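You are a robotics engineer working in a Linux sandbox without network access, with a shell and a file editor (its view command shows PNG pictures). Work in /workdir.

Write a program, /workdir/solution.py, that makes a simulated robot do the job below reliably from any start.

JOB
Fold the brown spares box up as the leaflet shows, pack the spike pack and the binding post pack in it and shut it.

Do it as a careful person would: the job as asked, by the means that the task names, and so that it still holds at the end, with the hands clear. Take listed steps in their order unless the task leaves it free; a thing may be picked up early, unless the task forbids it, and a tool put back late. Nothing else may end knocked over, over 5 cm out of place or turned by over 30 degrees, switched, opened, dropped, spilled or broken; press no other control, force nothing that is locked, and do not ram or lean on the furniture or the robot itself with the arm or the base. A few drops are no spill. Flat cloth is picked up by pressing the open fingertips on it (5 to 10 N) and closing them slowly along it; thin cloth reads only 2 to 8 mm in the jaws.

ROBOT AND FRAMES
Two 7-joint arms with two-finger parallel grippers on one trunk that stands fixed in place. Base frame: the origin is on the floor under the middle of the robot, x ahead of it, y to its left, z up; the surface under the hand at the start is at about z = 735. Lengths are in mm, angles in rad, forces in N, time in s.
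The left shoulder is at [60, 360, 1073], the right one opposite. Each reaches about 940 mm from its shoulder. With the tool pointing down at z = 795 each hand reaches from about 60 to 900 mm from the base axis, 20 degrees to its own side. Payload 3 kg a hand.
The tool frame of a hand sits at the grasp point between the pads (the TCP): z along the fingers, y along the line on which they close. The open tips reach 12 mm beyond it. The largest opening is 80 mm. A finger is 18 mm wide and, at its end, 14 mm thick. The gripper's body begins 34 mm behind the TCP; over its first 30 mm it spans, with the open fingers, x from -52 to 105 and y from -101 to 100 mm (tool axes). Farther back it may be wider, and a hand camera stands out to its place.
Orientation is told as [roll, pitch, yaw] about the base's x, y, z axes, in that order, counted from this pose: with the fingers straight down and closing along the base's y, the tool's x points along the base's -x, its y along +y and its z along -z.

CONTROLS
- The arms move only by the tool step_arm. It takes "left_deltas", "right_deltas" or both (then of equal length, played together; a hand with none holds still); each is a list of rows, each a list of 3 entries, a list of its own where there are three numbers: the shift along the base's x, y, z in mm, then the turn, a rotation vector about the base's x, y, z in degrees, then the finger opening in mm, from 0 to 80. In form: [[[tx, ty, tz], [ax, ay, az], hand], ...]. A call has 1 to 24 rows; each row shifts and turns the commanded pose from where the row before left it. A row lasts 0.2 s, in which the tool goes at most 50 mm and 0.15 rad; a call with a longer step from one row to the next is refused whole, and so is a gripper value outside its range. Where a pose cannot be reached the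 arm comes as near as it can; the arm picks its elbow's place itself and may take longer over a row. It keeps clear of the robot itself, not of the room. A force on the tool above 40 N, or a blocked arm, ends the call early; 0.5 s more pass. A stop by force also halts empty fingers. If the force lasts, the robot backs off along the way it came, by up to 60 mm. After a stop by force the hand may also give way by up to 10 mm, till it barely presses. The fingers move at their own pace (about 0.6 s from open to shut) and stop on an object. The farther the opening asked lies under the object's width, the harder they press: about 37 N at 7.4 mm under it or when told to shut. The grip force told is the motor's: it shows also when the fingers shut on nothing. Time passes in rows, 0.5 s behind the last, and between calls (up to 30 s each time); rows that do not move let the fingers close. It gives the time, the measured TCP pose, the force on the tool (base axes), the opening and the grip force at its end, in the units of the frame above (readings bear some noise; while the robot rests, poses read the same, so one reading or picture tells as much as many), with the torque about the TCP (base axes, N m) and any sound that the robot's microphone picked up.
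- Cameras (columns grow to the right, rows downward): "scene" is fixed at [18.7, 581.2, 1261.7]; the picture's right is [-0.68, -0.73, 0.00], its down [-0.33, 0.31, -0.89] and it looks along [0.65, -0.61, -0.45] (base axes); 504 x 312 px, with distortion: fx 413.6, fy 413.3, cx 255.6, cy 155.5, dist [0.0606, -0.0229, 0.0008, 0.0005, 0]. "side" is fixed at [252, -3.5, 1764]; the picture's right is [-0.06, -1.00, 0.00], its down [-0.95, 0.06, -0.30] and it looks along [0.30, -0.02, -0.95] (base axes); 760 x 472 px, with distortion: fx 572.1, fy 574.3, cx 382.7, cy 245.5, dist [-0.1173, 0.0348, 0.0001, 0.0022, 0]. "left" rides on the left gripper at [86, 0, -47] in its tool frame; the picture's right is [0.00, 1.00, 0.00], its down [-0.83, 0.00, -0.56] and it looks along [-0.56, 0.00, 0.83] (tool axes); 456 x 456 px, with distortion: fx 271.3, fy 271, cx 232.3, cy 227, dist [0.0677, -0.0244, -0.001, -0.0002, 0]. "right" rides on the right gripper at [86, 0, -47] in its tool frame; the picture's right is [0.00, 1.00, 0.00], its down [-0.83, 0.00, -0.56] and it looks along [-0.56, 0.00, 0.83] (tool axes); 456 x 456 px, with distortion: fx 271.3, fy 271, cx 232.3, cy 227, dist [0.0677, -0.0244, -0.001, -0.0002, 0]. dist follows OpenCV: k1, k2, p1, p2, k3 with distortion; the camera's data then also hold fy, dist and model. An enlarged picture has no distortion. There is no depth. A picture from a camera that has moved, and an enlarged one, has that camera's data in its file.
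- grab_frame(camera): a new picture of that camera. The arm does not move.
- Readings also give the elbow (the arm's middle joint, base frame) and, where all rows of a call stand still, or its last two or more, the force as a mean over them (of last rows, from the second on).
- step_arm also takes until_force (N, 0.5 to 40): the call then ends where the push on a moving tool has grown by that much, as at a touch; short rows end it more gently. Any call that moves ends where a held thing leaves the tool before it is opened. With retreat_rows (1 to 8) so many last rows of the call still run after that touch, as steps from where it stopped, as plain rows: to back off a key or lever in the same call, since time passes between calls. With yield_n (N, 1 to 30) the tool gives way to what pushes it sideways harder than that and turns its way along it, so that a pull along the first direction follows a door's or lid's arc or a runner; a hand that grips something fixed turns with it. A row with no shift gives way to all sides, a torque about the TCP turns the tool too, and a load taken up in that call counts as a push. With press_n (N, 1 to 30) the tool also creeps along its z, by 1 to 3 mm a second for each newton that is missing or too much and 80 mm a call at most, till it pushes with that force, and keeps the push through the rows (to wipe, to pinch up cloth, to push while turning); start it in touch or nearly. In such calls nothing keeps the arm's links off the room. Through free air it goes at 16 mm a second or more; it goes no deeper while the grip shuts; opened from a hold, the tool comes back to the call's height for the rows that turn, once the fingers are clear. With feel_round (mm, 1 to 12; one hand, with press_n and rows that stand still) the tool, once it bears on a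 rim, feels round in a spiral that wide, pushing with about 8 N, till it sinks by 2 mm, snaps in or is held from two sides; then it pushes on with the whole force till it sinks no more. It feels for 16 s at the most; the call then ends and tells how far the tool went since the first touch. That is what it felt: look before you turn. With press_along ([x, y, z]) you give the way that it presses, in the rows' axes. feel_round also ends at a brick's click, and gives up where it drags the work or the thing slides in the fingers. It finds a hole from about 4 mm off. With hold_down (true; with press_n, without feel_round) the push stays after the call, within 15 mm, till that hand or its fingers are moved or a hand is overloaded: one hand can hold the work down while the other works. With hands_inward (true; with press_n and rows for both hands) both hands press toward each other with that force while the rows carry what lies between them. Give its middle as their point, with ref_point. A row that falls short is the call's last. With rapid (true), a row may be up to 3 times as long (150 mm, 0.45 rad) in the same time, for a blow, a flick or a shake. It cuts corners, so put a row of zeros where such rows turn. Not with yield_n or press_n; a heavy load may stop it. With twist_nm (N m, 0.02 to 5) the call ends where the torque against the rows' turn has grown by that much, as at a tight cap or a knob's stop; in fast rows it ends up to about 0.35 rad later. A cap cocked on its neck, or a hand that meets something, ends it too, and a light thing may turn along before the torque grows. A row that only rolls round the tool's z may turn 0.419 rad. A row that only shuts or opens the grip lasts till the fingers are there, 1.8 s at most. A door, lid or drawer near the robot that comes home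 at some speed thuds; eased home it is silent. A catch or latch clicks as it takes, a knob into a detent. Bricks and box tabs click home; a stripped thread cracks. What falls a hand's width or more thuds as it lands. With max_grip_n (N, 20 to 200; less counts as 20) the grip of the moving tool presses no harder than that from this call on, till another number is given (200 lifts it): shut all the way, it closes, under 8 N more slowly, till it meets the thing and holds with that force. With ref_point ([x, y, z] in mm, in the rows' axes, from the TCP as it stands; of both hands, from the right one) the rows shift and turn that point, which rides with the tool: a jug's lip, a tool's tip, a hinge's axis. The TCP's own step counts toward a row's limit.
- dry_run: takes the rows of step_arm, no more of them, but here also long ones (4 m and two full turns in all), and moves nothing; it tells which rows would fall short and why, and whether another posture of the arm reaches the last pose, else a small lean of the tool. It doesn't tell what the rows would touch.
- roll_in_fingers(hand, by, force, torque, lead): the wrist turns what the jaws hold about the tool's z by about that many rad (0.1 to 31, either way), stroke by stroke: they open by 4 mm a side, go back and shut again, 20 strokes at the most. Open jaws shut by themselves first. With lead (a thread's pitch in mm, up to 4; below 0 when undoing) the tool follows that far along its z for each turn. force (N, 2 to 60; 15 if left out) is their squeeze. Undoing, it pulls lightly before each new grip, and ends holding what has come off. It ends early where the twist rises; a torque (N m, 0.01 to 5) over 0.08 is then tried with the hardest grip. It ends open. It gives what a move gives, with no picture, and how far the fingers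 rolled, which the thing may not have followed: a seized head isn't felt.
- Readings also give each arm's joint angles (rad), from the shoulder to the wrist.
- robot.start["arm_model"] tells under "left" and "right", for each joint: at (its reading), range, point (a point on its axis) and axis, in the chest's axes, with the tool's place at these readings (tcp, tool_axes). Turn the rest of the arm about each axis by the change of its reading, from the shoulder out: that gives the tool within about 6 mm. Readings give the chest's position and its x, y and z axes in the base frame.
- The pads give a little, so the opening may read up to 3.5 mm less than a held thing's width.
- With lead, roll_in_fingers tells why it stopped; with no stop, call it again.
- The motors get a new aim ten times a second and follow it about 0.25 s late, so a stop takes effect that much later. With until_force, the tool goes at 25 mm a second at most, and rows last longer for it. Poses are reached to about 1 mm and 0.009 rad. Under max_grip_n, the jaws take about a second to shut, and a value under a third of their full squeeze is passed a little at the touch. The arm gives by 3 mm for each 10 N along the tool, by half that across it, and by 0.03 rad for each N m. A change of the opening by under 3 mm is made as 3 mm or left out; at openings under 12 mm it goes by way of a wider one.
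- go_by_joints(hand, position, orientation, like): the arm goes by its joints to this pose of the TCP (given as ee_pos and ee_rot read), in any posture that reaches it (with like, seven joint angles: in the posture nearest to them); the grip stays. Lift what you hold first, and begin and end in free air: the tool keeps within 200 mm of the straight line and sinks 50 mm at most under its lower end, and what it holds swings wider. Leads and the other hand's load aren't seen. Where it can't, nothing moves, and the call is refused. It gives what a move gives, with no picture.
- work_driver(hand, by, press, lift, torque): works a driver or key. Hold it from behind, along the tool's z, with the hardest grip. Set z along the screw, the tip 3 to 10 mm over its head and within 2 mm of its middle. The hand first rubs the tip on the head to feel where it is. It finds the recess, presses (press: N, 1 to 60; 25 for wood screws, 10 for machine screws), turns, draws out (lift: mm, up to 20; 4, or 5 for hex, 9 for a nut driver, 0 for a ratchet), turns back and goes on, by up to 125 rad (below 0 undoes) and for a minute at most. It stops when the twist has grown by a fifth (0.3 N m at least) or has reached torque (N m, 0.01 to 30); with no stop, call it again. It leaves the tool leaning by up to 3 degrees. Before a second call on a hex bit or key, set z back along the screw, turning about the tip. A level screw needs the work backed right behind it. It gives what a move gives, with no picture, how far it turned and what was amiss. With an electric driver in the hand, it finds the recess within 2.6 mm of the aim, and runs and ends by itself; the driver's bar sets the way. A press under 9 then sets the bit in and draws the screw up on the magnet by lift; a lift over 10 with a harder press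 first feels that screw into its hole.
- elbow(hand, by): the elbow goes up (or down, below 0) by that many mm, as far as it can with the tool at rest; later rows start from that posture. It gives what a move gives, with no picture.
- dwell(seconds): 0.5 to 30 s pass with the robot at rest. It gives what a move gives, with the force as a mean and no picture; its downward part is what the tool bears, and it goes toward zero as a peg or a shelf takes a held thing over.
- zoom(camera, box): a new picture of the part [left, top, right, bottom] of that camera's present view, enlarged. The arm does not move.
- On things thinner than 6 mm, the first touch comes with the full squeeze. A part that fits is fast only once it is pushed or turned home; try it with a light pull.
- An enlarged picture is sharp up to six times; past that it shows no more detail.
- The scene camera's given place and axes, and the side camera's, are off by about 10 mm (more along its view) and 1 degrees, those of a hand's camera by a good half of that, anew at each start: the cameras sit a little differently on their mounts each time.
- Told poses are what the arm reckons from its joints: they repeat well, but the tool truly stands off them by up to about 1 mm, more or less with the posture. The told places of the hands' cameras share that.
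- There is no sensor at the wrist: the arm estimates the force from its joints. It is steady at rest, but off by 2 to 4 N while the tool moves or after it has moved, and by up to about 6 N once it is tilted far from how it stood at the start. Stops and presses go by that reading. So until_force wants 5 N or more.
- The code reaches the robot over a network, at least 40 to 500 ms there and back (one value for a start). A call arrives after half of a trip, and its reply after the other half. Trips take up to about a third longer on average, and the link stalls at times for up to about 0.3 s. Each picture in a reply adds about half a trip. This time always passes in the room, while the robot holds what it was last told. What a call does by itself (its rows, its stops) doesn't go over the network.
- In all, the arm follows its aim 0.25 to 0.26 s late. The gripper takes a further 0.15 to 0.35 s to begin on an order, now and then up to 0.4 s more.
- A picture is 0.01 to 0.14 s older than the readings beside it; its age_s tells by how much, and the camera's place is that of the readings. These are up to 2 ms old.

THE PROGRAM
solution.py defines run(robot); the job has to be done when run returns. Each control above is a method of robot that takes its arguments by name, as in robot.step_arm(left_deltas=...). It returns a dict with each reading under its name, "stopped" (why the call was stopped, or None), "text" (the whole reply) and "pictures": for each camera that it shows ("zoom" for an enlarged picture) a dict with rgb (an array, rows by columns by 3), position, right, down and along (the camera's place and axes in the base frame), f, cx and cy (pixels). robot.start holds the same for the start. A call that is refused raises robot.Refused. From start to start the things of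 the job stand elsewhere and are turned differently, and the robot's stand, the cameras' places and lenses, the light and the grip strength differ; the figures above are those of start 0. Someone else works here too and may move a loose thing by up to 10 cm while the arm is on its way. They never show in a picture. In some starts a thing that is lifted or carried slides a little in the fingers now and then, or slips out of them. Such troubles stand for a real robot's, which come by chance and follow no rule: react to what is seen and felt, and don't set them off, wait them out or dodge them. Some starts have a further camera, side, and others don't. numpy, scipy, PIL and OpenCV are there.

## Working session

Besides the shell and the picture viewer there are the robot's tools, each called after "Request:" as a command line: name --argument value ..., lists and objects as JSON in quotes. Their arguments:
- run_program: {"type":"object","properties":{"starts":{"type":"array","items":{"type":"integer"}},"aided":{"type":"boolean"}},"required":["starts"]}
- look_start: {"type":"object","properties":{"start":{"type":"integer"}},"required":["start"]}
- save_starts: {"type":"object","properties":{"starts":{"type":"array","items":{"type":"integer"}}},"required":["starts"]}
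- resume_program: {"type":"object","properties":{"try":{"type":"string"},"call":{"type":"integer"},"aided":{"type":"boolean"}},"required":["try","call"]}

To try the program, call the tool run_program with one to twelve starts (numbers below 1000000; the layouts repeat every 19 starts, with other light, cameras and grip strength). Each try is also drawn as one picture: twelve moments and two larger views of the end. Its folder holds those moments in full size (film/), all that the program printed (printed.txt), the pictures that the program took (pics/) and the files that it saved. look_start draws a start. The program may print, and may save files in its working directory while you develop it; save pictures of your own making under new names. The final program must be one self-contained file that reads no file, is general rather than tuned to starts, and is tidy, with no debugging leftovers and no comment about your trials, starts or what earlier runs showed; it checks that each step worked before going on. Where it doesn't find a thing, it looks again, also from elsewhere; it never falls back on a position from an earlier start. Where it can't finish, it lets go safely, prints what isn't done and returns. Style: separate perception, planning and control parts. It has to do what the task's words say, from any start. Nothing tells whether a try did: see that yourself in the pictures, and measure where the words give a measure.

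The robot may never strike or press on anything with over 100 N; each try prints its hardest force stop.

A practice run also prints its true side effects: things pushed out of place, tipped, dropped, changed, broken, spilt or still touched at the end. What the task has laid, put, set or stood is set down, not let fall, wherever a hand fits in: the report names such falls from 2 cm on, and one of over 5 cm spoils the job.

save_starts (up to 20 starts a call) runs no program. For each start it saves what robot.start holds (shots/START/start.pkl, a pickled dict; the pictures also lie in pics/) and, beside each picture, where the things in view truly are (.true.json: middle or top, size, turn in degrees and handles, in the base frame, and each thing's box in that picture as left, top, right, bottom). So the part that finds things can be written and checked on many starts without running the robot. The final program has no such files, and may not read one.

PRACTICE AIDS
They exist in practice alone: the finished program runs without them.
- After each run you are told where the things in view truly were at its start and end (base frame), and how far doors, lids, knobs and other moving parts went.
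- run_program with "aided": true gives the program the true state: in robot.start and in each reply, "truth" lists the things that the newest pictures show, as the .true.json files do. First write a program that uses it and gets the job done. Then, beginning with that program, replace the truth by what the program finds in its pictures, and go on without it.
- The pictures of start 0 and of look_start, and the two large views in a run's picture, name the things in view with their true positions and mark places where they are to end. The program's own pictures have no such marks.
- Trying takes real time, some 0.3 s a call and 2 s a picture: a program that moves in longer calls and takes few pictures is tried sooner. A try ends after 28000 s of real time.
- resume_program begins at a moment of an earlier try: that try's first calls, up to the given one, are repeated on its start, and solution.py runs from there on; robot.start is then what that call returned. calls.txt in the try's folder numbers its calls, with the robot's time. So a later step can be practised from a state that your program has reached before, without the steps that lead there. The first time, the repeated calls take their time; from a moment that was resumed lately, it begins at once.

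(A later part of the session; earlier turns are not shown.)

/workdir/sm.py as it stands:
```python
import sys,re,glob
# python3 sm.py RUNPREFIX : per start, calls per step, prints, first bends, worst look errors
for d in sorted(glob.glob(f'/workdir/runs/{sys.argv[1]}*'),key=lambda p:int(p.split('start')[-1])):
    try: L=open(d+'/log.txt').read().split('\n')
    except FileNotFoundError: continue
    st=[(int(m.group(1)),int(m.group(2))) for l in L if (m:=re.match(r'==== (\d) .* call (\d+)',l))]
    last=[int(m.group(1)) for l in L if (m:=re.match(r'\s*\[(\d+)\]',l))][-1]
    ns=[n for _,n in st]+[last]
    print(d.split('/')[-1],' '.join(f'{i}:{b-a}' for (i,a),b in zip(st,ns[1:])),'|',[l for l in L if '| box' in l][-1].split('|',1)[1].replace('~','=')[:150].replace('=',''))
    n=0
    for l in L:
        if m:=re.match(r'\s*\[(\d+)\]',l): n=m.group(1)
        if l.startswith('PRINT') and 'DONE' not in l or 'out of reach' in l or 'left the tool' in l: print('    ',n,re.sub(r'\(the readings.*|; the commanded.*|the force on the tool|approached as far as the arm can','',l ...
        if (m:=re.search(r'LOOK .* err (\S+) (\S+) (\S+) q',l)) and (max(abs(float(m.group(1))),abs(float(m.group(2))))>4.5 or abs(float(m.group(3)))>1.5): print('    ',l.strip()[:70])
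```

```bash
cd /workdir; python3 sm.py 070 | cut -c1-170; python3 fb.py 070 | grep -v "rest1[2-9]\|IW.*rest[345]"
```

```text
070_start7 0:12 1:57 2:78 3:58 4:68 5:32 6:49 7:28 8:32 9:31 |  FS90 NS90 FF90 NF90 FB90 NB90 FW89 WT89 IW90 BW88 LID95 FL85 FWG95 NWG89 | box 546 -100 -0.0
     21 !! stopped in row 1 (left hand): the held thing left the tool
     22 PRINT laying out: the binding post pack is not in the fingers
070_start11 0:12 1:31 2:48 3:58 4:67 5:32 6:49 7:28 8:32 9:198 |  FS88 NS88 FF90 NF90 FB104 NB104 FW90 WT76 IW103 BW12 LID77 FL56 FWG98 NWG97 | box 583 -116 0.2
     430 PRINT shutting the lid: stopped in row 9 (right hand):  passed its limit at 40 N 
     [447] LOOK r at 565 -101 11.3 err -18.4 -26.2 11.2 q 0.55 BW55/13 LID3
     466 PRINT shutting the lid: stopped in row 9 (right hand):  passed its limit at 41 N 
     [483] LOOK r at 562 -99 12.0 err -19.8 -25.8 12.2 q 0.53 BW55/13 LID34
     502 PRINT shutting the lid: stopped in row 9 (right hand):  passed its limit at 44 N 
     [519] LOOK r at 592 -89 -6.4 err 11.0 -15.5 -6.4 q 0.51 BW50/12 LID38/
     553 PRINT FAILED in 9 shut the lid: shutting the lid: no success in 6 tries
070_start12 0:12 1:46 2:63 3:59 4:63 5:32 6:49 7:28 8:32 9:46 |  FS90 NS90 FF90 NF90 FB90 NB90 FW89 WT88 IW92 BW88 LID95 FL85 FWG96 NWG93 | box 586 -45 -1.0
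     392 PRINT shutting the lid: stopped in row 8 (left hand):  passed its limit at 40 N 
070_start13 0:12 1:37 2:63 3:58 4:67 5:28 6:49 7:28 8:32 9:31 |  FS90 NS90 FF90 NF90 FB90 NB90 FW89 WT88 IW91 BW88 LID95 FL85 FWG94 NWG94 | box 586 -6 -0.3
070_start14 0:12 1:48 2:48 3:59 4:68 5:33 6:49 7:28 8:32 9:31 |  FS90 NS90 FF90 NF90 FB90 NB90 FW89 WT88 IW91 BW88 LID94 FL86 FWG95 NWG96 | box 592 -59 -1.0
     204 !! stopped in row 4 (left hand): the held thing left the tool
070_start15 0:12 1:38 2:63 3:59 4:83 5:32 6:105 |  FS90 NS90 FF90 NF90 FB85 NB85 FW89 WT88 IW91 FL55 | box 491 -142 2.5
     317 PRINT creasing the near wing: stopped in row 2 (left hand):  passed its limit at 48 N 
     389 PRINT FAILED in 6 crease the wings: creasing the near wing: no success in 6 tries
070_start7
   FS [79] z2.2 H11 N16 g13 > H9 N13 g0 top5 rest5 slide2
   FS [94] z2.1 H10 N15 g9 > H13 N14 g5 top48 rest48 slide1
   NS [116] z1.9 H6 N15 g8 > H6 N9 g0 top0 rest0 slide1
   NS [131] z1.9 H8 N13 g9 > H3 N6 g0 top8 rest8 slide2
   FL [291] z2.0 H13 N16 g8 > H10 N12 g5 top32 rest11 slide1
   NWG[319] z1.9 H5 N21 g8 > H4 N11 g0 top8 rest8 slide1
070_start11
   FS [53] z2.1 H13 N14 g13 > H16 N12 g7 top40 rest40 slide3
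   NS [75] z1.7 H7 N13 g12 > H9 N11 g6 top40 rest40 slide2
   FL [234] z2.1 H10 N14 g10 > H10 N11 g8 top32 rest11 slide2
070_start12
   FS [68] z2.2 H13 N13 g12 > H8 N12 g0 top0 rest0 slide1
   FS [83] z1.9 H11 N16 g14 > H9 N12 g0 top11 rest11 slide3
   NS [105] z1.5 H8 N13 g13 > H9 N12 g6 top39 rest39 slide1
070_start13
   FS [59] z1.7 H10 N15 g12 > H11 N12 g0 top4 rest4 slide5
   FS [74] z1.6 H9 N14 g12 > H13 N11 g6 top45 rest45 slide1
   NS [96] z1.2 H9 N15 g9 > H9 N11 g7 top40 rest40 slide1
   IW [185] z1.6 H12 N19 g11 > H16 N12 g7 top16 rest2 slide2
   FWG[300] z1.8 H7 N17 g10 > H5 N12 g0 top7 rest7 slide1
070_start14
   FS [70] z1.8 H9 N12 g10 > H13 N10 g7 top40 rest40 slide1
   NS [92] z1.8 H9 N17 g10 > H10 N10 g8 top39 rest39 slide2
070_start15
   FS [60] z1.7 H10 N18 g11 > H5 N12 g0 top11 rest11 slide2
   NS [82] z1.7 H10 N13 g3 > H6 N7 g0 top0 rest0 slide3
   NS [97] z1.6 H8 N21 g7 > H5 N7 g0 top7 rest7 slide2
   IW [187] z1.9 H11 N18 g12 > H17 N14 g0 top15 rest0 slide3
   NWG[301] z1.8 H6 N14 g8 > H6 N7 g0 top0 rest0 slide1
```

```bash
cd /workdir && ls && wc -l src/*.py
```

```text
__pycache__
build.py
core.py
ctx.py
e.py
ed.py
fb.py
lay.py
lib.py
lib_aided.py
mk.sh
mont.py
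off.py
pics
runs
sh.py
shots
sm.py
solution.py
src
start0
v
  206 src/a_model.py
  288 src/b_see.py
  456 src/c_plan.py
  156 src/d_ctl.py
  559 src/e_job.py
   96 src/z_dev.py
 1761 total
```

```bash
cd /workdir && cat src/a_model.py src/c_plan.py
```

```text
"""Fold the brown spares box up, pack the spike pack and the binding post pack in it, and shut it.

Parts: geometry, the model of the box, perception (hand cameras), planning (poses and paths),
control (rows for the arms) and the job (steps, each checked by a look or by feel).

Box frame: origin in the middle of the box's floor, on the bench; Y toward the front wall, Z up.
Lengths are in mm, angles in degrees, forces in N.
"""
import itertools
import math
import re
from collections import namedtuple
from contextlib import suppress
from functools import partial

import cv2
import numpy as np
from scipy.optimize import least_squares
from scipy.spatial.transform import Rotation

# ======================================================================== geometry

HANDS = ('left', 'right')
BENCH_Z = 735.0
SHOULDER = {'left': (60.0, 360.0), 'right': (60.0, -360.0)}
DOWN = np.diag([-1.0, 1.0, -1.0])
UP = np.array([0.0, 0.0, 1.0])
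TIP = 12.0
FINGER_HALF_WIDTH = 9.0


def vec(*values):
    return np.array(values, float)


def sin(degrees):
    return math.sin(math.radians(degrees))


def cos(degrees):
    return math.cos(math.radians(degrees))


def wrap(degrees, period=360.0):
    return (degrees + period / 2) % period - period / 2


def rot(axis, degrees):
    axis = np.eye(3)['xyz'.index(axis)] if isinstance(axis, str) else np.asarray(axis, float)
    return cv2.Rodrigues(axis / np.linalg.norm(axis) * math.radians(degrees))[0]


Pose = namedtuple('Pose', 'position axes grip', defaults=(None, None, None))


class Place(namedtuple('Place', 'x y yaw')):
    """Where a thing lies on the bench."""

    @property
    def axes(self):
        return rot('z', self.yaw)

    @property
    def origin(self):
        return vec(self.x, self.y, BENCH_Z)

    def to_base(self, points):
        return np.asarray(points, float) @ self.axes.T + self.origin

    def from_base(self, points):
        return (np.asarray(points, float) - self.origin) @ self.axes

    def carry(self, pose):
        """A tool pose that is given in this frame, in the base frame."""
        return Pose(None if pose.position is None else self.to_base(pose.position),
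                    None if pose.axes is None else self.axes @ pose.axes, pose.grip)

    def toward(self, other, share):
        return Place(*(vec(*self) + share * (vec(*other) - vec(*self))))


BASE = Place(0.0, 0.0, 0.0)


def rectangle(x0, x1, y0, y1):
    return [(x0, y0), (x1, y0), (x1, y1), (x0, y1)]


def cuboid(xs, ys, zs):
    return np.array(list(itertools.product(xs, ys, zs)), float)


# ======================================================================== the box and the packs

CARD = 3.0
SIDE_X, FRONT_Y, BACK_Y, EAR_Y, WING_X = 91.5, 86.7, -86.0, 83.0, 87.0
WALL, WALL_TOP, INNER_WALL, LID, FLAP, WING = 51.3, 7.0, 48.3, 163.0, 43.0, 43.6
LID_Y = -137.0
FLAP_Y = LID_Y - LID
PACK_SIZE = {'binding post pack': (78.0, 48.0, 22.0), 'spike pack': (70.0, 44.0, 22.0)}

Panel = namedtuple('Panel', 'parent hinge outward outlines')


def side_name(sx):
    return 'far side' if sx > 0 else 'near side'


def ear_name(sx, sy):
    return ('far' if sx > 0 else 'near') + (' front ear' if sy > 0 else ' back ear')


def wing_name(sx):
    return 'far wing' if sx > 0 else 'near wing'


def make_panels():
    """The flat blank: convex outlines, each panel hinged on one that is listed before it."""
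    top_y = FRONT_Y + WALL
    inner_y = top_y + WALL_TOP
    end_y = inner_y + INNER_WALL
    panels = {
        'floor': Panel(None, None, None, [rectangle(-SIDE_X, SIDE_X, BACK_Y, FRONT_Y)]),
        'front wall': Panel('floor', (0, FRONT_Y), (0, 1), [rectangle(-93, 93, FRONT_Y, top_y)]),
        'wall top': Panel('front wall', (0, top_y), (0, 1), [rectangle(-89, 89, top_y, inner_y)]),
        'inner wall': Panel('wall top', (0, inner_y), (0, 1), [rectangle(-86, 86, inner_y, end_y),
                                                               rectangle(34, 67, end_y, end_y + 3),
                                                               rectangle(-67, -34, end_y, end_y + 3)]),
        'back wall': Panel('floor', (0, BACK_Y), (0, -1), [rectangle(-92, 92, LID_Y, BACK_Y)]),
        'lid': Panel('back wall', (0, LID_Y), (0, -1), [rectangle(-88, 88, FLAP_Y, LID_Y)]),
        'flap': Panel('lid', (0, FLAP_Y), (0, -1),
                      [[(-82.5, FLAP_Y), (82.5, FLAP_Y), (70.5, FLAP_Y - FLAP), (-70.5, FLAP_Y - FLAP)]]),
    }
    ear = [(95, EAR_Y), (140.5, EAR_Y), (140.5, 122), (131.5, 143), (95, 143)]
    wing = [(WING_X, -145), (97, -147), (105, -152), (114, -163), (123, -177), (WING_X + WING, -192),
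            (WING_X + WING, -279), (WING_X, -295)]
    for sx in (1, -1):
        panels[side_name(sx)] = Panel('floor', (sx * SIDE_X, 0), (sx, 0),
                                      [rectangle(sx * SIDE_X, sx * (SIDE_X + WALL), -84, 84)])
        panels[wing_name(sx)] = Panel('lid', (sx * WING_X, 0), (sx, 0), [[(sx * x, y) for x, y in wing]])
        for sy in (1, -1):
            panels[ear_name(sx, sy)] = Panel(side_name(sx), (0, sy * EAR_Y), (0, sy),
                                             [[(sx * x, sy * y) for x, y in ear]])
    return panels


PANELS = make_panels()
CREASES = [name for name in PANELS if name != 'floor']


def panel_frames(folds):
    """For each panel the turn and shift that take it from the flat blank to these crease angles."""
    frames = {'floor': (np.eye(3), np.zeros(3))}
    for name in CREASES:
        panel = PANELS[name]
        turn = rot((panel.outward[1], -panel.outward[0], 0), folds[name])
        hinge = vec(*panel.hinge, CARD / 2)
        axes, shift = frames[panel.parent]
        frames[name] = (axes @ turn, axes @ (hinge - turn @ hinge) + shift)
    return frames


def panel_solids(place, folds):
    """The corners of each convex piece of card, in the base frame."""
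    for name, (axes, shift) in panel_frames(folds).items():
        for outline in PANELS[name].outlines:
            corners = vec(*[(x, y, z) for x, y in outline for z in (0, CARD)])
            yield place.to_base(corners @ axes.T + shift)


def make_rim_samples(spacing=4.0):
    """Points on both rims of every panel: panel number, point, direction of the rim, the two faces' normals."""
    rows = []
    for number, panel in enumerate(PANELS.values()):
        for outline in panel.outlines:
            corners = vec(*[(x, y, 0) for x, y in outline])
            for a, b in zip(corners, np.roll(corners, -1, axis=0)):
                length = np.linalg.norm(b - a)
                along = (b - a) / length
                cut = np.cross(along, UP)
                cut *= np.sign(cut @ (a - corners.mean(axis=0)))
                for s, face in itertools.product(np.arange(3.0, length - 2.9, spacing), (0, 1)):
                    rows.append((number, a + s * along + face * CARD * UP, along, cut, (2 * face - 1) * UP))
    return [np.array(column) for column in zip(*rows)]


RIM_PANEL, RIM_POINT, RIM_ALONG, RIM_CUT, RIM_FACE = make_rim_samples()


def rim_frames(place, folds, which):
    """The turn and shift, into the base frame, of the rim samples with these numbers."""
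    frames = panel_frames(folds)
    axes = place.axes @ np.array([frames[name][0] for name in PANELS])
    shifts = place.to_base([frames[name][1] for name in PANELS])
    return axes[RIM_PANEL[which]], shifts[RIM_PANEL[which]]


def turned(axes, vectors):
    return np.einsum('nij,nj->ni', axes, vectors)


def rim_points(place, folds, which):
    axes, shifts = rim_frames(place, folds, which)
    return turned(axes, RIM_POINT[which]) + shifts


# ======================================================================== planning

Stroke = namedtuple('Stroke', 'poses step turn push rest wait guard in_air',
                    defaults=(40.0, 8.0, None, 0, 0.0, None, False))
Stroke.__doc__ = """Poses walked in one go, at most step mm and turn degrees a row.

push: the force that the tool is to put on the work; rest: still rows behind them; wait: seconds behind them;
guard: the force that ends the stroke; in_air: it ends clear of everything."""

REACH = 765.0
ROOM_TO_DRIFT = 22.0
FINGER = 15.0
CREEP_TIME = 8.0
WRIST_GIVE = 0.5
PINCH_HEIGHT = 14.5
WALL_HEIGHT = WALL + CARD


def flight(*poses, step=40.0):
    return Stroke(poses, step, in_air=True)


def gripping(opening, rest=0, wait=0.0):
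    return Stroke([Pose(grip=opening)], rest=rest, wait=wait)


def tool(point, axes, grip=None, at=(0, 0, TIP)):
    """The pose that puts this point of the tool, by default the middle between its tips, on that point."""
    return Pose(vec(*point) - axes @ vec(*at), axes, grip)


def outward(hand, lean=0.0):
    """Fingers down and closing along X; the camera, and the lean, are away from the other hand."""
    sign = -1 if hand == 'left' else 1
    return rot('x', sign * lean) @ rot('z', sign * 90) @ DOWN


def ray(angle):
    """The direction, as (inward, up), of a panel that is folded by this angle."""
    return vec(-cos(angle), sin(angle))


def outer_face(*links):
    """The spot on the outside of a chain of panels; each link is (length, fold)."""
    spot, angle = vec(0, CARD / 2), 0.0
    for length, fold in links:
        angle += fold
        spot = spot + length * ray(angle)
    return spot + CARD / 2 * ray(angle - 90)


def stretch(hand, point):
    return math.dist(SHOULDER[hand], point[:2])


class Crease(namedtuple('Crease', 'hinge inward length axes behind first_bend opening', defaults=(14.0, 36.0, 50.0))):
    """A crease on the bench and a hand that closes across it. Spots are (inward of the hinge, up).

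    In the first bend the inner finger stands so far behind the crease; the panel is folded on with this opening."""

    def outer_pad(self, spot, opening, tilt=0.0):
        inward = vec(*self.inward, 0)
        turn = rot(np.cross(UP, inward), tilt)
        middle = vec(*self.hinge, spot[1]) + inward * spot[0] + turn @ inward * opening / 2
        return tool(middle, turn @ self.axes, opening)

    def inner_pad(self, spot, opening):
        return self.outer_pad((spot[0] - opening, spot[1]), opening)

    def hover(self, height=70.0):
        return self.outer_pad((-self.length - 7, height), self.length + 14)


def side_crease(sx):
    return Crease((sx * SIDE_X, 20), (-sx, 0), WALL, outward('right'), behind=11.0, first_bend=42.0, opening=80.0)


def wing_crease(sx):
    return Crease((sx * WING_X, -265), (-sx, 0), WING, outward('right'))


FLAP_CREASE = Crease((0, FLAP_Y), (0, 1), FLAP, DOWN)
INNER_WALL_CREASE = Crease((0, 141.5), (0, -1), 51.8, DOWN)

Hold = namedtuple('Hold', 'hand spot lean opening force')
INNER_WALL_HOLD = Hold('left', (0, 163), 5, 70, 21.0)
EARS_HOLD = Hold('right', (0, -125), 8, 80, 18.0)
WINGS_HOLD = Hold('left', (0, -142), 17, 80, 23.0)
LOOKOUT = {'left': tool((0, 140, 170), outward('left'), 80), 'right': tool((0, -225, 190), outward('right'), 80)}
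HIGH_LOOKOUT = {'left': tool((0, 130, 300), outward('left'), 80), 'right': tool((0, -220, 300), outward('right'), 80)}
TRAY_LOOKOUT = tool((0, 40, 150), outward('left'), 80)
WING_LOOKOUT = tool((0, -310, 150), outward('right', 4), 80)
LID_LOOKOUT = tool((-130, 110, 150), rot('z', -45) @ rot('y', -25) @ DOWN, 80)
BEHIND_LID = tool((0, -370, 270), outward('right', 25), 72)
SEARCH_POINTS = ((420, 190), (560, 260), (560, 60), (330, 280), (330, 40), (680, 200))
SURVEY_POINTS = (((420, 190, 270), (420, -220, 270)), ((560, 120, 270), (560, -300, 270)),
                 ((330, 100, 300), (330, -320, 300)))
CALIBRATION_POSES = ((tool((-90, 150, 130), DOWN), tool((-60, -200, 150), DOWN)),
                     (tool((-40, 120, 250), outward('left')), tool((0, -150, 120), outward('right'))),
                     (tool((-40, 130, 130), outward('left')), LOOKOUT['right']))


FRONT_RAISED, FRONT_LOCKED = (51, 33, 6), (90, 88, 92)
FRONT_UNROLLED = ((0, 0, 0), (8, 8, 5), (25, 15, 5), (50, 10, 6), FRONT_RAISED)
FRONT_ROLLED = (FRONT_RAISED, (52, 55, 10), (52, 57, 50), FRONT_LOCKED)
LID_STATES = ((0, 0), (10, 4), (19, 7), (30, 11), (40, 16), (46, 28), (50, 42), (53, 57), (68, 60), (83, 65), (85, 75),
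              (87, 84), (88, 93))


def hold_pose(hold, height):
    """The open fingertips this high over the card."""
    return tool((*hold.spot, CARD + FINGER_HALF_WIDTH * sin(hold.lean) + height), outward(hold.hand, hold.lean),
                hold.opening)


def slide_poses(height):
    return {'left': tool((-35, 160, height), outward('left'), 40), 'right': tool((0, -120, height), outward('right'), 40)}


def work_place(place, edge, reaches):
    """The nearest square place at which the hands reach these points, clear of the bench's edge or well over it."""
    x = edge + 170 if edge + 170 <= 620 else edge + 113
    rows = np.arange(-400.0, 200.0, 2.0)
    excess = [max(REACH, *[stretch(hand, (x + dx, y + dy)) for hand, dx, dy in reaches]) for y in rows]
    return Place(x, float(rows[np.argmin(10 * vec(*excess) + np.abs(rows - place.y))]), 0.0)


TRAY_REACHES = (('right', 113, 20), ('left', 110, 116), ('left', 24, 12))
LID_REACHES = (('left', 0, -128), ('right', 112, -265))


def plan_first_bend(crease):
    """Lift a flat panel's edge: one pad on the edge, the other finger pressing behind the crease, and tilt."""
    length, opening = crease.length, crease.length + crease.behind
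    crease = crease._replace(hinge=vec(*crease.hinge) + crease.inward)
    inward = vec(*crease.inward, 0)
    push = 7.5 * inward - 18 * UP

    def beside(gap, height):
        return crease.outer_pad((-length - gap, height), opening, -2)

    def pinch(angle, squeeze=5.0):
        edge = outer_face((length, angle))
        rise, run = edge[1] - CARD, crease.behind + FINGER - edge[0]
        span = math.hypot(rise, run) - FINGER
        tilt = math.degrees(math.atan2(rise, run if rise > 0 else opening))
        position = crease.outer_pad(edge + (0, 0.9), span, tilt).position
        return Pose(position, crease.outer_pad(edge, span, tilt + WRIST_GIVE).axes, span - squeeze)

    top = pinch(crease.first_bend).position
    return [flight(beside(6, 45), beside(6, 8), step=25),
            Stroke([beside(6, 0.5), beside(0, 0.5)], 3),
            Stroke([pinch(0, 0)], 3, push=push),
            Stroke([pinch(0)], push=push, rest=3),
            Stroke([pinch(angle) for angle in np.linspace(0, crease.first_bend, 5)[1:]], 3, 1.4, push=push, rest=3),
            Stroke([Pose(top + 3 * UP - 2 * inward), Pose(top + 4 * UP - 12 * inward)], 4),
            gripping(min(opening + 14, 80), rest=2)]


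def plan_fold(crease, now, top):
    """Sweep a bent panel over with the outer pad and keep it there, as the card springs back a good third."""
    length = crease.length

    def spot(angle):
        if angle <= 90:
            return outer_face((length - 3.5 * math.sqrt(abs(cos(angle))), angle)) - (0, 7)
        return outer_face((length - 7 - 5 * min(1.0, (angle - 90) / 60), angle))

    def pad(place, tilt=0.0):
        return crease.outer_pad(place, crease.opening, tilt)

    first = max(14.0, now - 12)
    outside = (min(spot(first)[0], outer_face((length, now))[0]) - 8, spot(first)[1] - (2 if first < 20 else 0))
    rising = [pad(spot(angle), -3) for angle in np.linspace(first, 82, 8)] if first < 82 else []
    return [flight(pad((outside[0], length + 18), -3), pad((outside[0], outside[1] + 16), -3), step=20),
            Stroke([pad(outside, -3)] + rising, 4),
            Stroke([pad(spot(angle)) for angle in np.linspace(90, min(top, 140), 6)], 5),
            Stroke([pad(spot(angle)) for angle in np.linspace(min(top, 140), top, 4)], 2, wait=CREEP_TIME),
            flight(*[pad(spot(angle)) for angle in np.arange(top, 89, -12)], pad((-22, length - 9)),
                   pad((-42, length - 12)), pad((-42, length + 28)), step=9)]


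def ear_pose(hand, sx, sy, inward, beyond, opening=48, height=17):
    return tool((sx * (SIDE_X - inward), sy * (84 + beyond), height), outward(hand), opening)


def plan_ear(hand, sx, sy):
    """Turn an ear in with the outer pad, then pinch it against its side with the other one."""
    def at(*spots):
        return [ear_pose(hand, sx, sy, *spot) for spot in spots]

    return [flight(*at((-18, 32, 64, 80), (-18, 32, 64)), step=25),
            Stroke(at((4, 40), (42, 40), (58, 24), (62, 6)), 7),
            Stroke(at((58, 66), (-6, 66)), 15),
            Stroke(at((-6, 40), (-2, 14), (9, -2), (10, -24)), 7),
            gripping(27, wait=CREEP_TIME),
            gripping(48, rest=2),
            flight(*at((10, -10), (10, 22), (10, 22, 48, 80)), step=12)]


def side_grip_pose(x, height, grip=None):
    return tool((x, -55, height), outward('right', 18), grip)


def plan_side_grip():
    """The right hand takes the near side and bears down on it."""
    return [flight(side_grip_pose(-95, 85, 44), side_grip_pose(-95, 40), step=25),
            Stroke([side_grip_pose(-SIDE_X, 28)], 8), gripping(16, rest=3), gripping(0, rest=5),
            Stroke([side_grip_pose(-SIDE_X, 23)], 3, rest=2)]


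def front_crease(x):
    return Crease((x, FRONT_Y), (0, -1), WALL, DOWN)


def on_inner_wall(wall, top, inner, radius):
    return outer_face((WALL, wall), (WALL_TOP, top), (radius, inner))


def plan_front_wall():
    """Ramp the front wall up by the inner wall's end, and bend the inner wall inward."""
    def pad(wall, bend, radius, tilt=0.0, x=24, short=0.0):
        spot = on_inner_wall(wall, bend / 2, bend / 2, radius) - short * ray(90 - tilt)
        return front_crease(x).outer_pad(spot, 70, -tilt)

    def low(inward, height):
        return front_crease(0).outer_pad((inward, height), 70, -3)

    under_end = [pad(wall, bend, INNER_WALL, tilt, 0, 9) for wall, bend, tilt in
                 ((2, 20, 6), (7, 28, 15), (13, 34, 24), (20, 38, 25))]
    on_face = [pad(*args) for args in ((30, 42, 39, 25, 0), (40, 44, 38, 20, 8), (52, 46, 37, 10, 16), (62, 48, 36),
                                       (72, 48, 36), (85, 48, 36))]
    return [flight(low(-114, 20), step=25),
            Stroke([low(-114, 1.5), low(-104, 1.5)], 5),
            Stroke(under_end + on_face, 5),
            Stroke([pad(90, bend, 36) for bend in (55, 70, 85)], 5, wait=6),
            Stroke([pad(wall, bend, 36) for wall, bend in ((80, 70), (60, 55), (40, 35))], 12),
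            flight(front_crease(24).inner_pad((-75, 125), 50), step=25)]


def closing(spot, slack):
    """The inner finger on this spot of the inner wall, the outer one on the front wall."""
    return Stroke([front_crease(24).inner_pad(spot, spot[0] + slack)], 4, rest=2)


def plan_roll_over():
    """Roll the inner wall over with the inner finger till the outer one backs the front wall."""
    crease = front_crease(24)
    by_heel = [crease.inner_pad(on_inner_wall(*args) - (FINGER, 0), 50) for args in
               ((45, 38, 7, 36), (55, 44, 8, 36), (70, 53, 9, 36), (85, 64, 11, 37), (90, 72, 13, 37))]
    return [flight(crease.inner_pad((-75, 125), 50), crease.inner_pad((-75, 72), 50), step=25),
            Stroke(by_heel + [crease.inner_pad(on_inner_wall(90, 83, 15, 23), 50)], 5),
            *[closing(on_inner_wall(90, *args), 1.5) for args in ((93.5, 16.5, 25), (100, 25, 28))]]


def plan_take_over():
    """With the inner wall rolled over already: push the front wall up and bring the inner finger over it."""
    def pad(inward, height, opening=80):
        return front_crease(24).outer_pad((inward, height), opening)

    return [flight(pad(-60, 100), pad(-60, 36), step=25),
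            Stroke([pad(-36, 36), pad(-16, 42), pad(-1.5, 45), pad(-1.5, 51)], 5),
            *[Stroke([pad(-1.5, 51, opening)], 4, rest=2) for opening in (66, 54, 44, 37)]]


def plan_fold_down():
    """Close the fingers step by step on their way down, till the tabs meet the floor."""
    return [*[closing(on_inner_wall(90, 98, *args), 2.5) for args in ((26, 33), (35, 39), (46, 42), (55, 42))],
            *[Stroke([wall_pinch(PINCH_HEIGHT, opening, 0, opening)], 4, rest=3) for opening in (22, 17, 12)]]


def wall_pinch(height, span=10.0, tilt=1.0, grip=0.0):
    """The outer pad on the front wall, with the fingers this far apart."""
    return front_crease(24).outer_pad((-1.5, height), span, tilt)._replace(grip=grip)


def plan_tab_nudge(span):
    """Grip anew and rock outward: that lifts the tabs off the floor, and the walls close by a few mm."""
    return [Stroke([wall_pinch(PINCH_HEIGHT, span, -3, span + 3)], 4, rest=2),
            Stroke([wall_pinch(PINCH_HEIGHT, span, 3, span + 3)], 4, 4),
            gripping(0, rest=4),
            Stroke([wall_pinch(PINCH_HEIGHT + 1, span - closed, tilt) for closed, tilt in ((1, -1), (3, -6))], 4, 2, rest=4)]


def plan_tab_push():
    return [Stroke([wall_pinch(PINCH_HEIGHT, 10, tilt)], 4, 2, rest=3) for tilt in (-2, 3)] + [
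        Stroke([wall_pinch(height)], 2, rest=3) for height in (11, 8, 5, 2, -1)]


def plan_front_grip(height):
    return [flight(wall_pinch(62, grip=44), step=25), Stroke([wall_pinch(height, grip=44)], 8, guard=14),
            gripping(16, rest=3), gripping(0, rest=4), Stroke([wall_pinch(height)], push=-20 * UP, step=3, rest=2)]


def seating_pose(height):
    return tool((0, EAR_Y, height), DOWN, 0)


def on_lid(wall, lid, radius=LID):
    """A point in the middle of the lid's outside."""
    inward, up = outer_face((BACK_Y - LID_Y, wall), (radius, lid))
    return vec(0, BACK_Y + inward, up)


def wall_top_pose(height, lean):
    return tool((0, 88, height), outward('left', lean), 40, at=(FINGER_HALF_WIDTH, 0, TIP))


def plan_wall_top_hold(lean):
    return [flight(wall_top_pose(110, lean), wall_top_pose(62, lean), step=25), Stroke([wall_top_pose(50, lean)], 3)]


def plan_lid_lift(flap):
    """Take the standing flap, and lift lid and back wall by it far enough for a finger to get under the lid."""
    def at(wall, lid, fold, grip=None):
        point = on_lid(wall, lid) - vec(0, *CARD / 2 * ray(wall + lid - 90)) + vec(0, *18 * ray(wall + lid + fold))
        return tool(point, rot('x', 90 - wall - lid - fold) @ DOWN, grip)

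    leaning = rot('x', 15) @ DOWN
    return [flight(tool((0, -330, 110), leaning, 50), tool((0, -318, 45), leaning), step=25),
            Stroke([at(0, 0, flap)], 8), gripping(0, rest=2),
            Stroke([at(*args) for args in ((3, 8, 72), (10, 14, 68), (20, 18, 63), (30, 20, 58), (40, 21, 54),
                                           (50, 22, 52))], 10, wait=5),
            Stroke([at(40, 18, 54), at(28, 10, 54)], 10), gripping(40, rest=2),
            flight(Pose(at(28, 10, 54).position + 60 * UP))]


def lid_push(point, tilt, overlap=0.0, yaw=85.0, edge=FINGER_HALF_WIDTH):
    """One finger of the open hand on this point of the lid, with the other one a little off the lid."""
    axes = rot('x', tilt) @ rot('z', yaw) @ rot('x', -4) @ DOWN
    return tool(point, axes, 72, at=(-edge, (72 + FINGER) / 2, TIP - overlap))


def plan_lid_raise():
    """Push the lid from behind till the back wall stands."""
    by_end = [lid_push(on_lid(wall, lid, 162), lean, 12) for wall, lid, lean in
              ((16, 10, 45), (23, 14, 41), (33, 17, 33), (46, 21, 23))]
    by_face = [lid_push(on_lid(*args), 15) for args in ((55, 25, 148), (68, 28, 140), (80, 30, 125), (90, 35, 110))]
    return [flight(lid_push((0, -340, 200), 30), lid_push((0, -312, 92), 45, 12), step=25),
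            Stroke(by_end + by_face, 10)]


def plan_lid_release():
    """Let the standing back wall settle, and ease off it."""
    back = [lid_push(on_lid(*args), 15) for args in ((80, 30, 125), (68, 28, 140), (50, 20, 145), (32, 14, 150))]
    return [Stroke([Pose()], wait=3), Stroke(back, 12), flight(BEHIND_LID)]


def near_hinge(angle, yaw=85.0, edge=FINGER_HALF_WIDTH):
    return lid_push(on_lid(89.5, angle - 89.5, 67 + edge), 22, 0, yaw, edge)


def plan_lid_takeover():
    """Slide down the lid to near its hinge, while the box still has its stop."""
    return [Stroke([near_hinge(128)], 5, 3)]


def plan_lid_lowering():
    """Bring the lid down till its wings are in, and turn the hand about its fingertip, as sliding drags the box."""
    return [Stroke([near_hinge(angle) for angle in range(134, 159, 6)], 5),
            Stroke([near_hinge(158, yaw, 0) for yaw in np.linspace(85, 0, 12)], 8, rest=1, in_air=True)]


def straddle(tilt, y=-89.5, height=44.0):
    """One finger backs the back wall; the other, on the lid, sets how far it is down."""
    return tool((0, y, height), rot('x', tilt) @ DOWN, 72, at=(0, -36, TIP))


def flap_push(y, height, lean):
    return tool((0, y, height), outward('left', lean), 40, at=(-FINGER_HALF_WIDTH, 0, TIP))


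def plan_tucking():
    """The left hand sweeps the flap's tip behind the front wall, the right one lets the lid down."""
    sweep = [flap_push(*args) for args in ((100, 66, 0), (92, 64, 3), (84, 62, 8), (78, 61, 12), (73, 61, 12))]
    return [('right', [Stroke([straddle(29, -95, 43), straddle(29)], 3, 3)]),
            ('left', [flight(flap_push(118, 110, 0), flap_push(112, 68, 0), step=25), Stroke(sweep, 3)]),
            ('right', [Stroke([straddle(tilt)], turn=2) for tilt in (25, 21, 17)]),
            ('left', [Stroke([flap_push(90, 64, 12)], 6)]),
            ('right', [Stroke([straddle(tilt)], turn=2) for tilt in (13, 9, 6)]),
            ('left', [flight(flap_push(130, 130, 12), step=30)]),
            ('right', [flight(straddle(6, -96, 52), step=4), flight(straddle(6, -96, 150))])]


def spot_in_box(others):
    """The corner of the floor that lies farthest from the packs that are in the box."""
    spots = [vec(x, y, 0) for y in (20, -35) for x in (31, -31)]
    return max(spots, key=lambda spot: min((math.dist(spot, other) for other in others), default=0))


def leaves_room_for_lid(points):
    """Whether these points lie inside of where the wings and the flap come down."""
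    return bool(np.all(np.abs(points[:, :2] - (0, -6)) < (80, 76)))


def pack_pose(place, height, grip=None):
    """The left hand across a pack at this place. It leans toward its shoulder where the pack is far from it."""
    away = vec(*place[:2]) - SHOULDER['left']
    lean = rot((away[1], -away[0], 0), float(np.clip((np.linalg.norm(away) - REACH) / 4.5, 0, 22)))
    return tool((place.x, place.y, height), lean @ rot('z', place.yaw) @ DOWN, grip)


def grasp_height(place, opening):
    """How high the middle of the tips has to stay for the lower finger to clear the bench."""
    rise = np.abs(pack_pose(place, 0).axes[2, :2]) @ (FINGER_HALF_WIDTH, opening / 2 + FINGER)
    return float(np.clip(rise + 1.5, 6, 15))


def facing_robot(place):
    """Of the two ways to name a pack's turn, the one with which the camera is toward the robot or the left."""
    return place._replace(yaw=wrap(place.yaw + 30, 180) - 30)


def gap_to(area, points):
    """How far these points stay outside a rectangle (half width, from, to); below 0 inside."""
    half, low, high = area
    return np.maximum(np.abs(points[..., 0]) - half, np.maximum(low - points[..., 1], points[..., 1] - high)).min(axis=-1)


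BLANK_AREAS = ((155, -355, 155), (105, -355, 208))
FOLDING_AREAS = ((178, -380, 172), (105, -380, 232))
TRAY_AREA = (130, -380, 128)


def room_needed(now, tray_place, lid_place):
    """The areas, each with its frame, that the card and the fingers will pass over."""
    shares = np.linspace(0, 1, 6)
    return ([(now.toward(tray_place, share), area) for share in shares for area in BLANK_AREAS]
            + [(tray_place, area) for area in FOLDING_AREAS]
            + [(tray_place.toward(lid_place, share), TRAY_AREA) for share in shares])


def pack_rim(name, place):
    length, width, _ = PACK_SIZE[name]
    return place.to_base(cuboid(np.linspace(-length / 2, length / 2, 4), (-width / 2, 0, width / 2), (0,)))


def room_left(rims, needed):
    return np.min([gap_to(area, frame.from_base(rims)) for frame, area in needed], axis=0)


def parking_place(name, place, needed, bench, others, farthest):
    """The nearest place for a pack that is out of the way, within reach, and with room for the hand round it."""
    places = [Place(x, y, yaw) for x in np.arange(bench.edge + 60, farthest, 12.0)
              for y in np.arange(-100.0, 460.0, 12.0) for yaw in (0.0, -90.0)]
    centres = vec(*[p[:2] for p in places])
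    margins = [room_left(np.array([pack_rim(name, p) for p in places]), needed) - 18,
               REACH - 15 - np.linalg.norm(centres - SHOULDER['left'], axis=1),
               bench.room(centres) - 125,
               *[np.linalg.norm(centres - other[:2], axis=1) - 115 for other in others]]
    cost = np.linalg.norm(centres - place[:2], axis=1) - 20 * np.minimum(margins, 0).sum(axis=0)
    return places[int(np.argmin(cost))]
```

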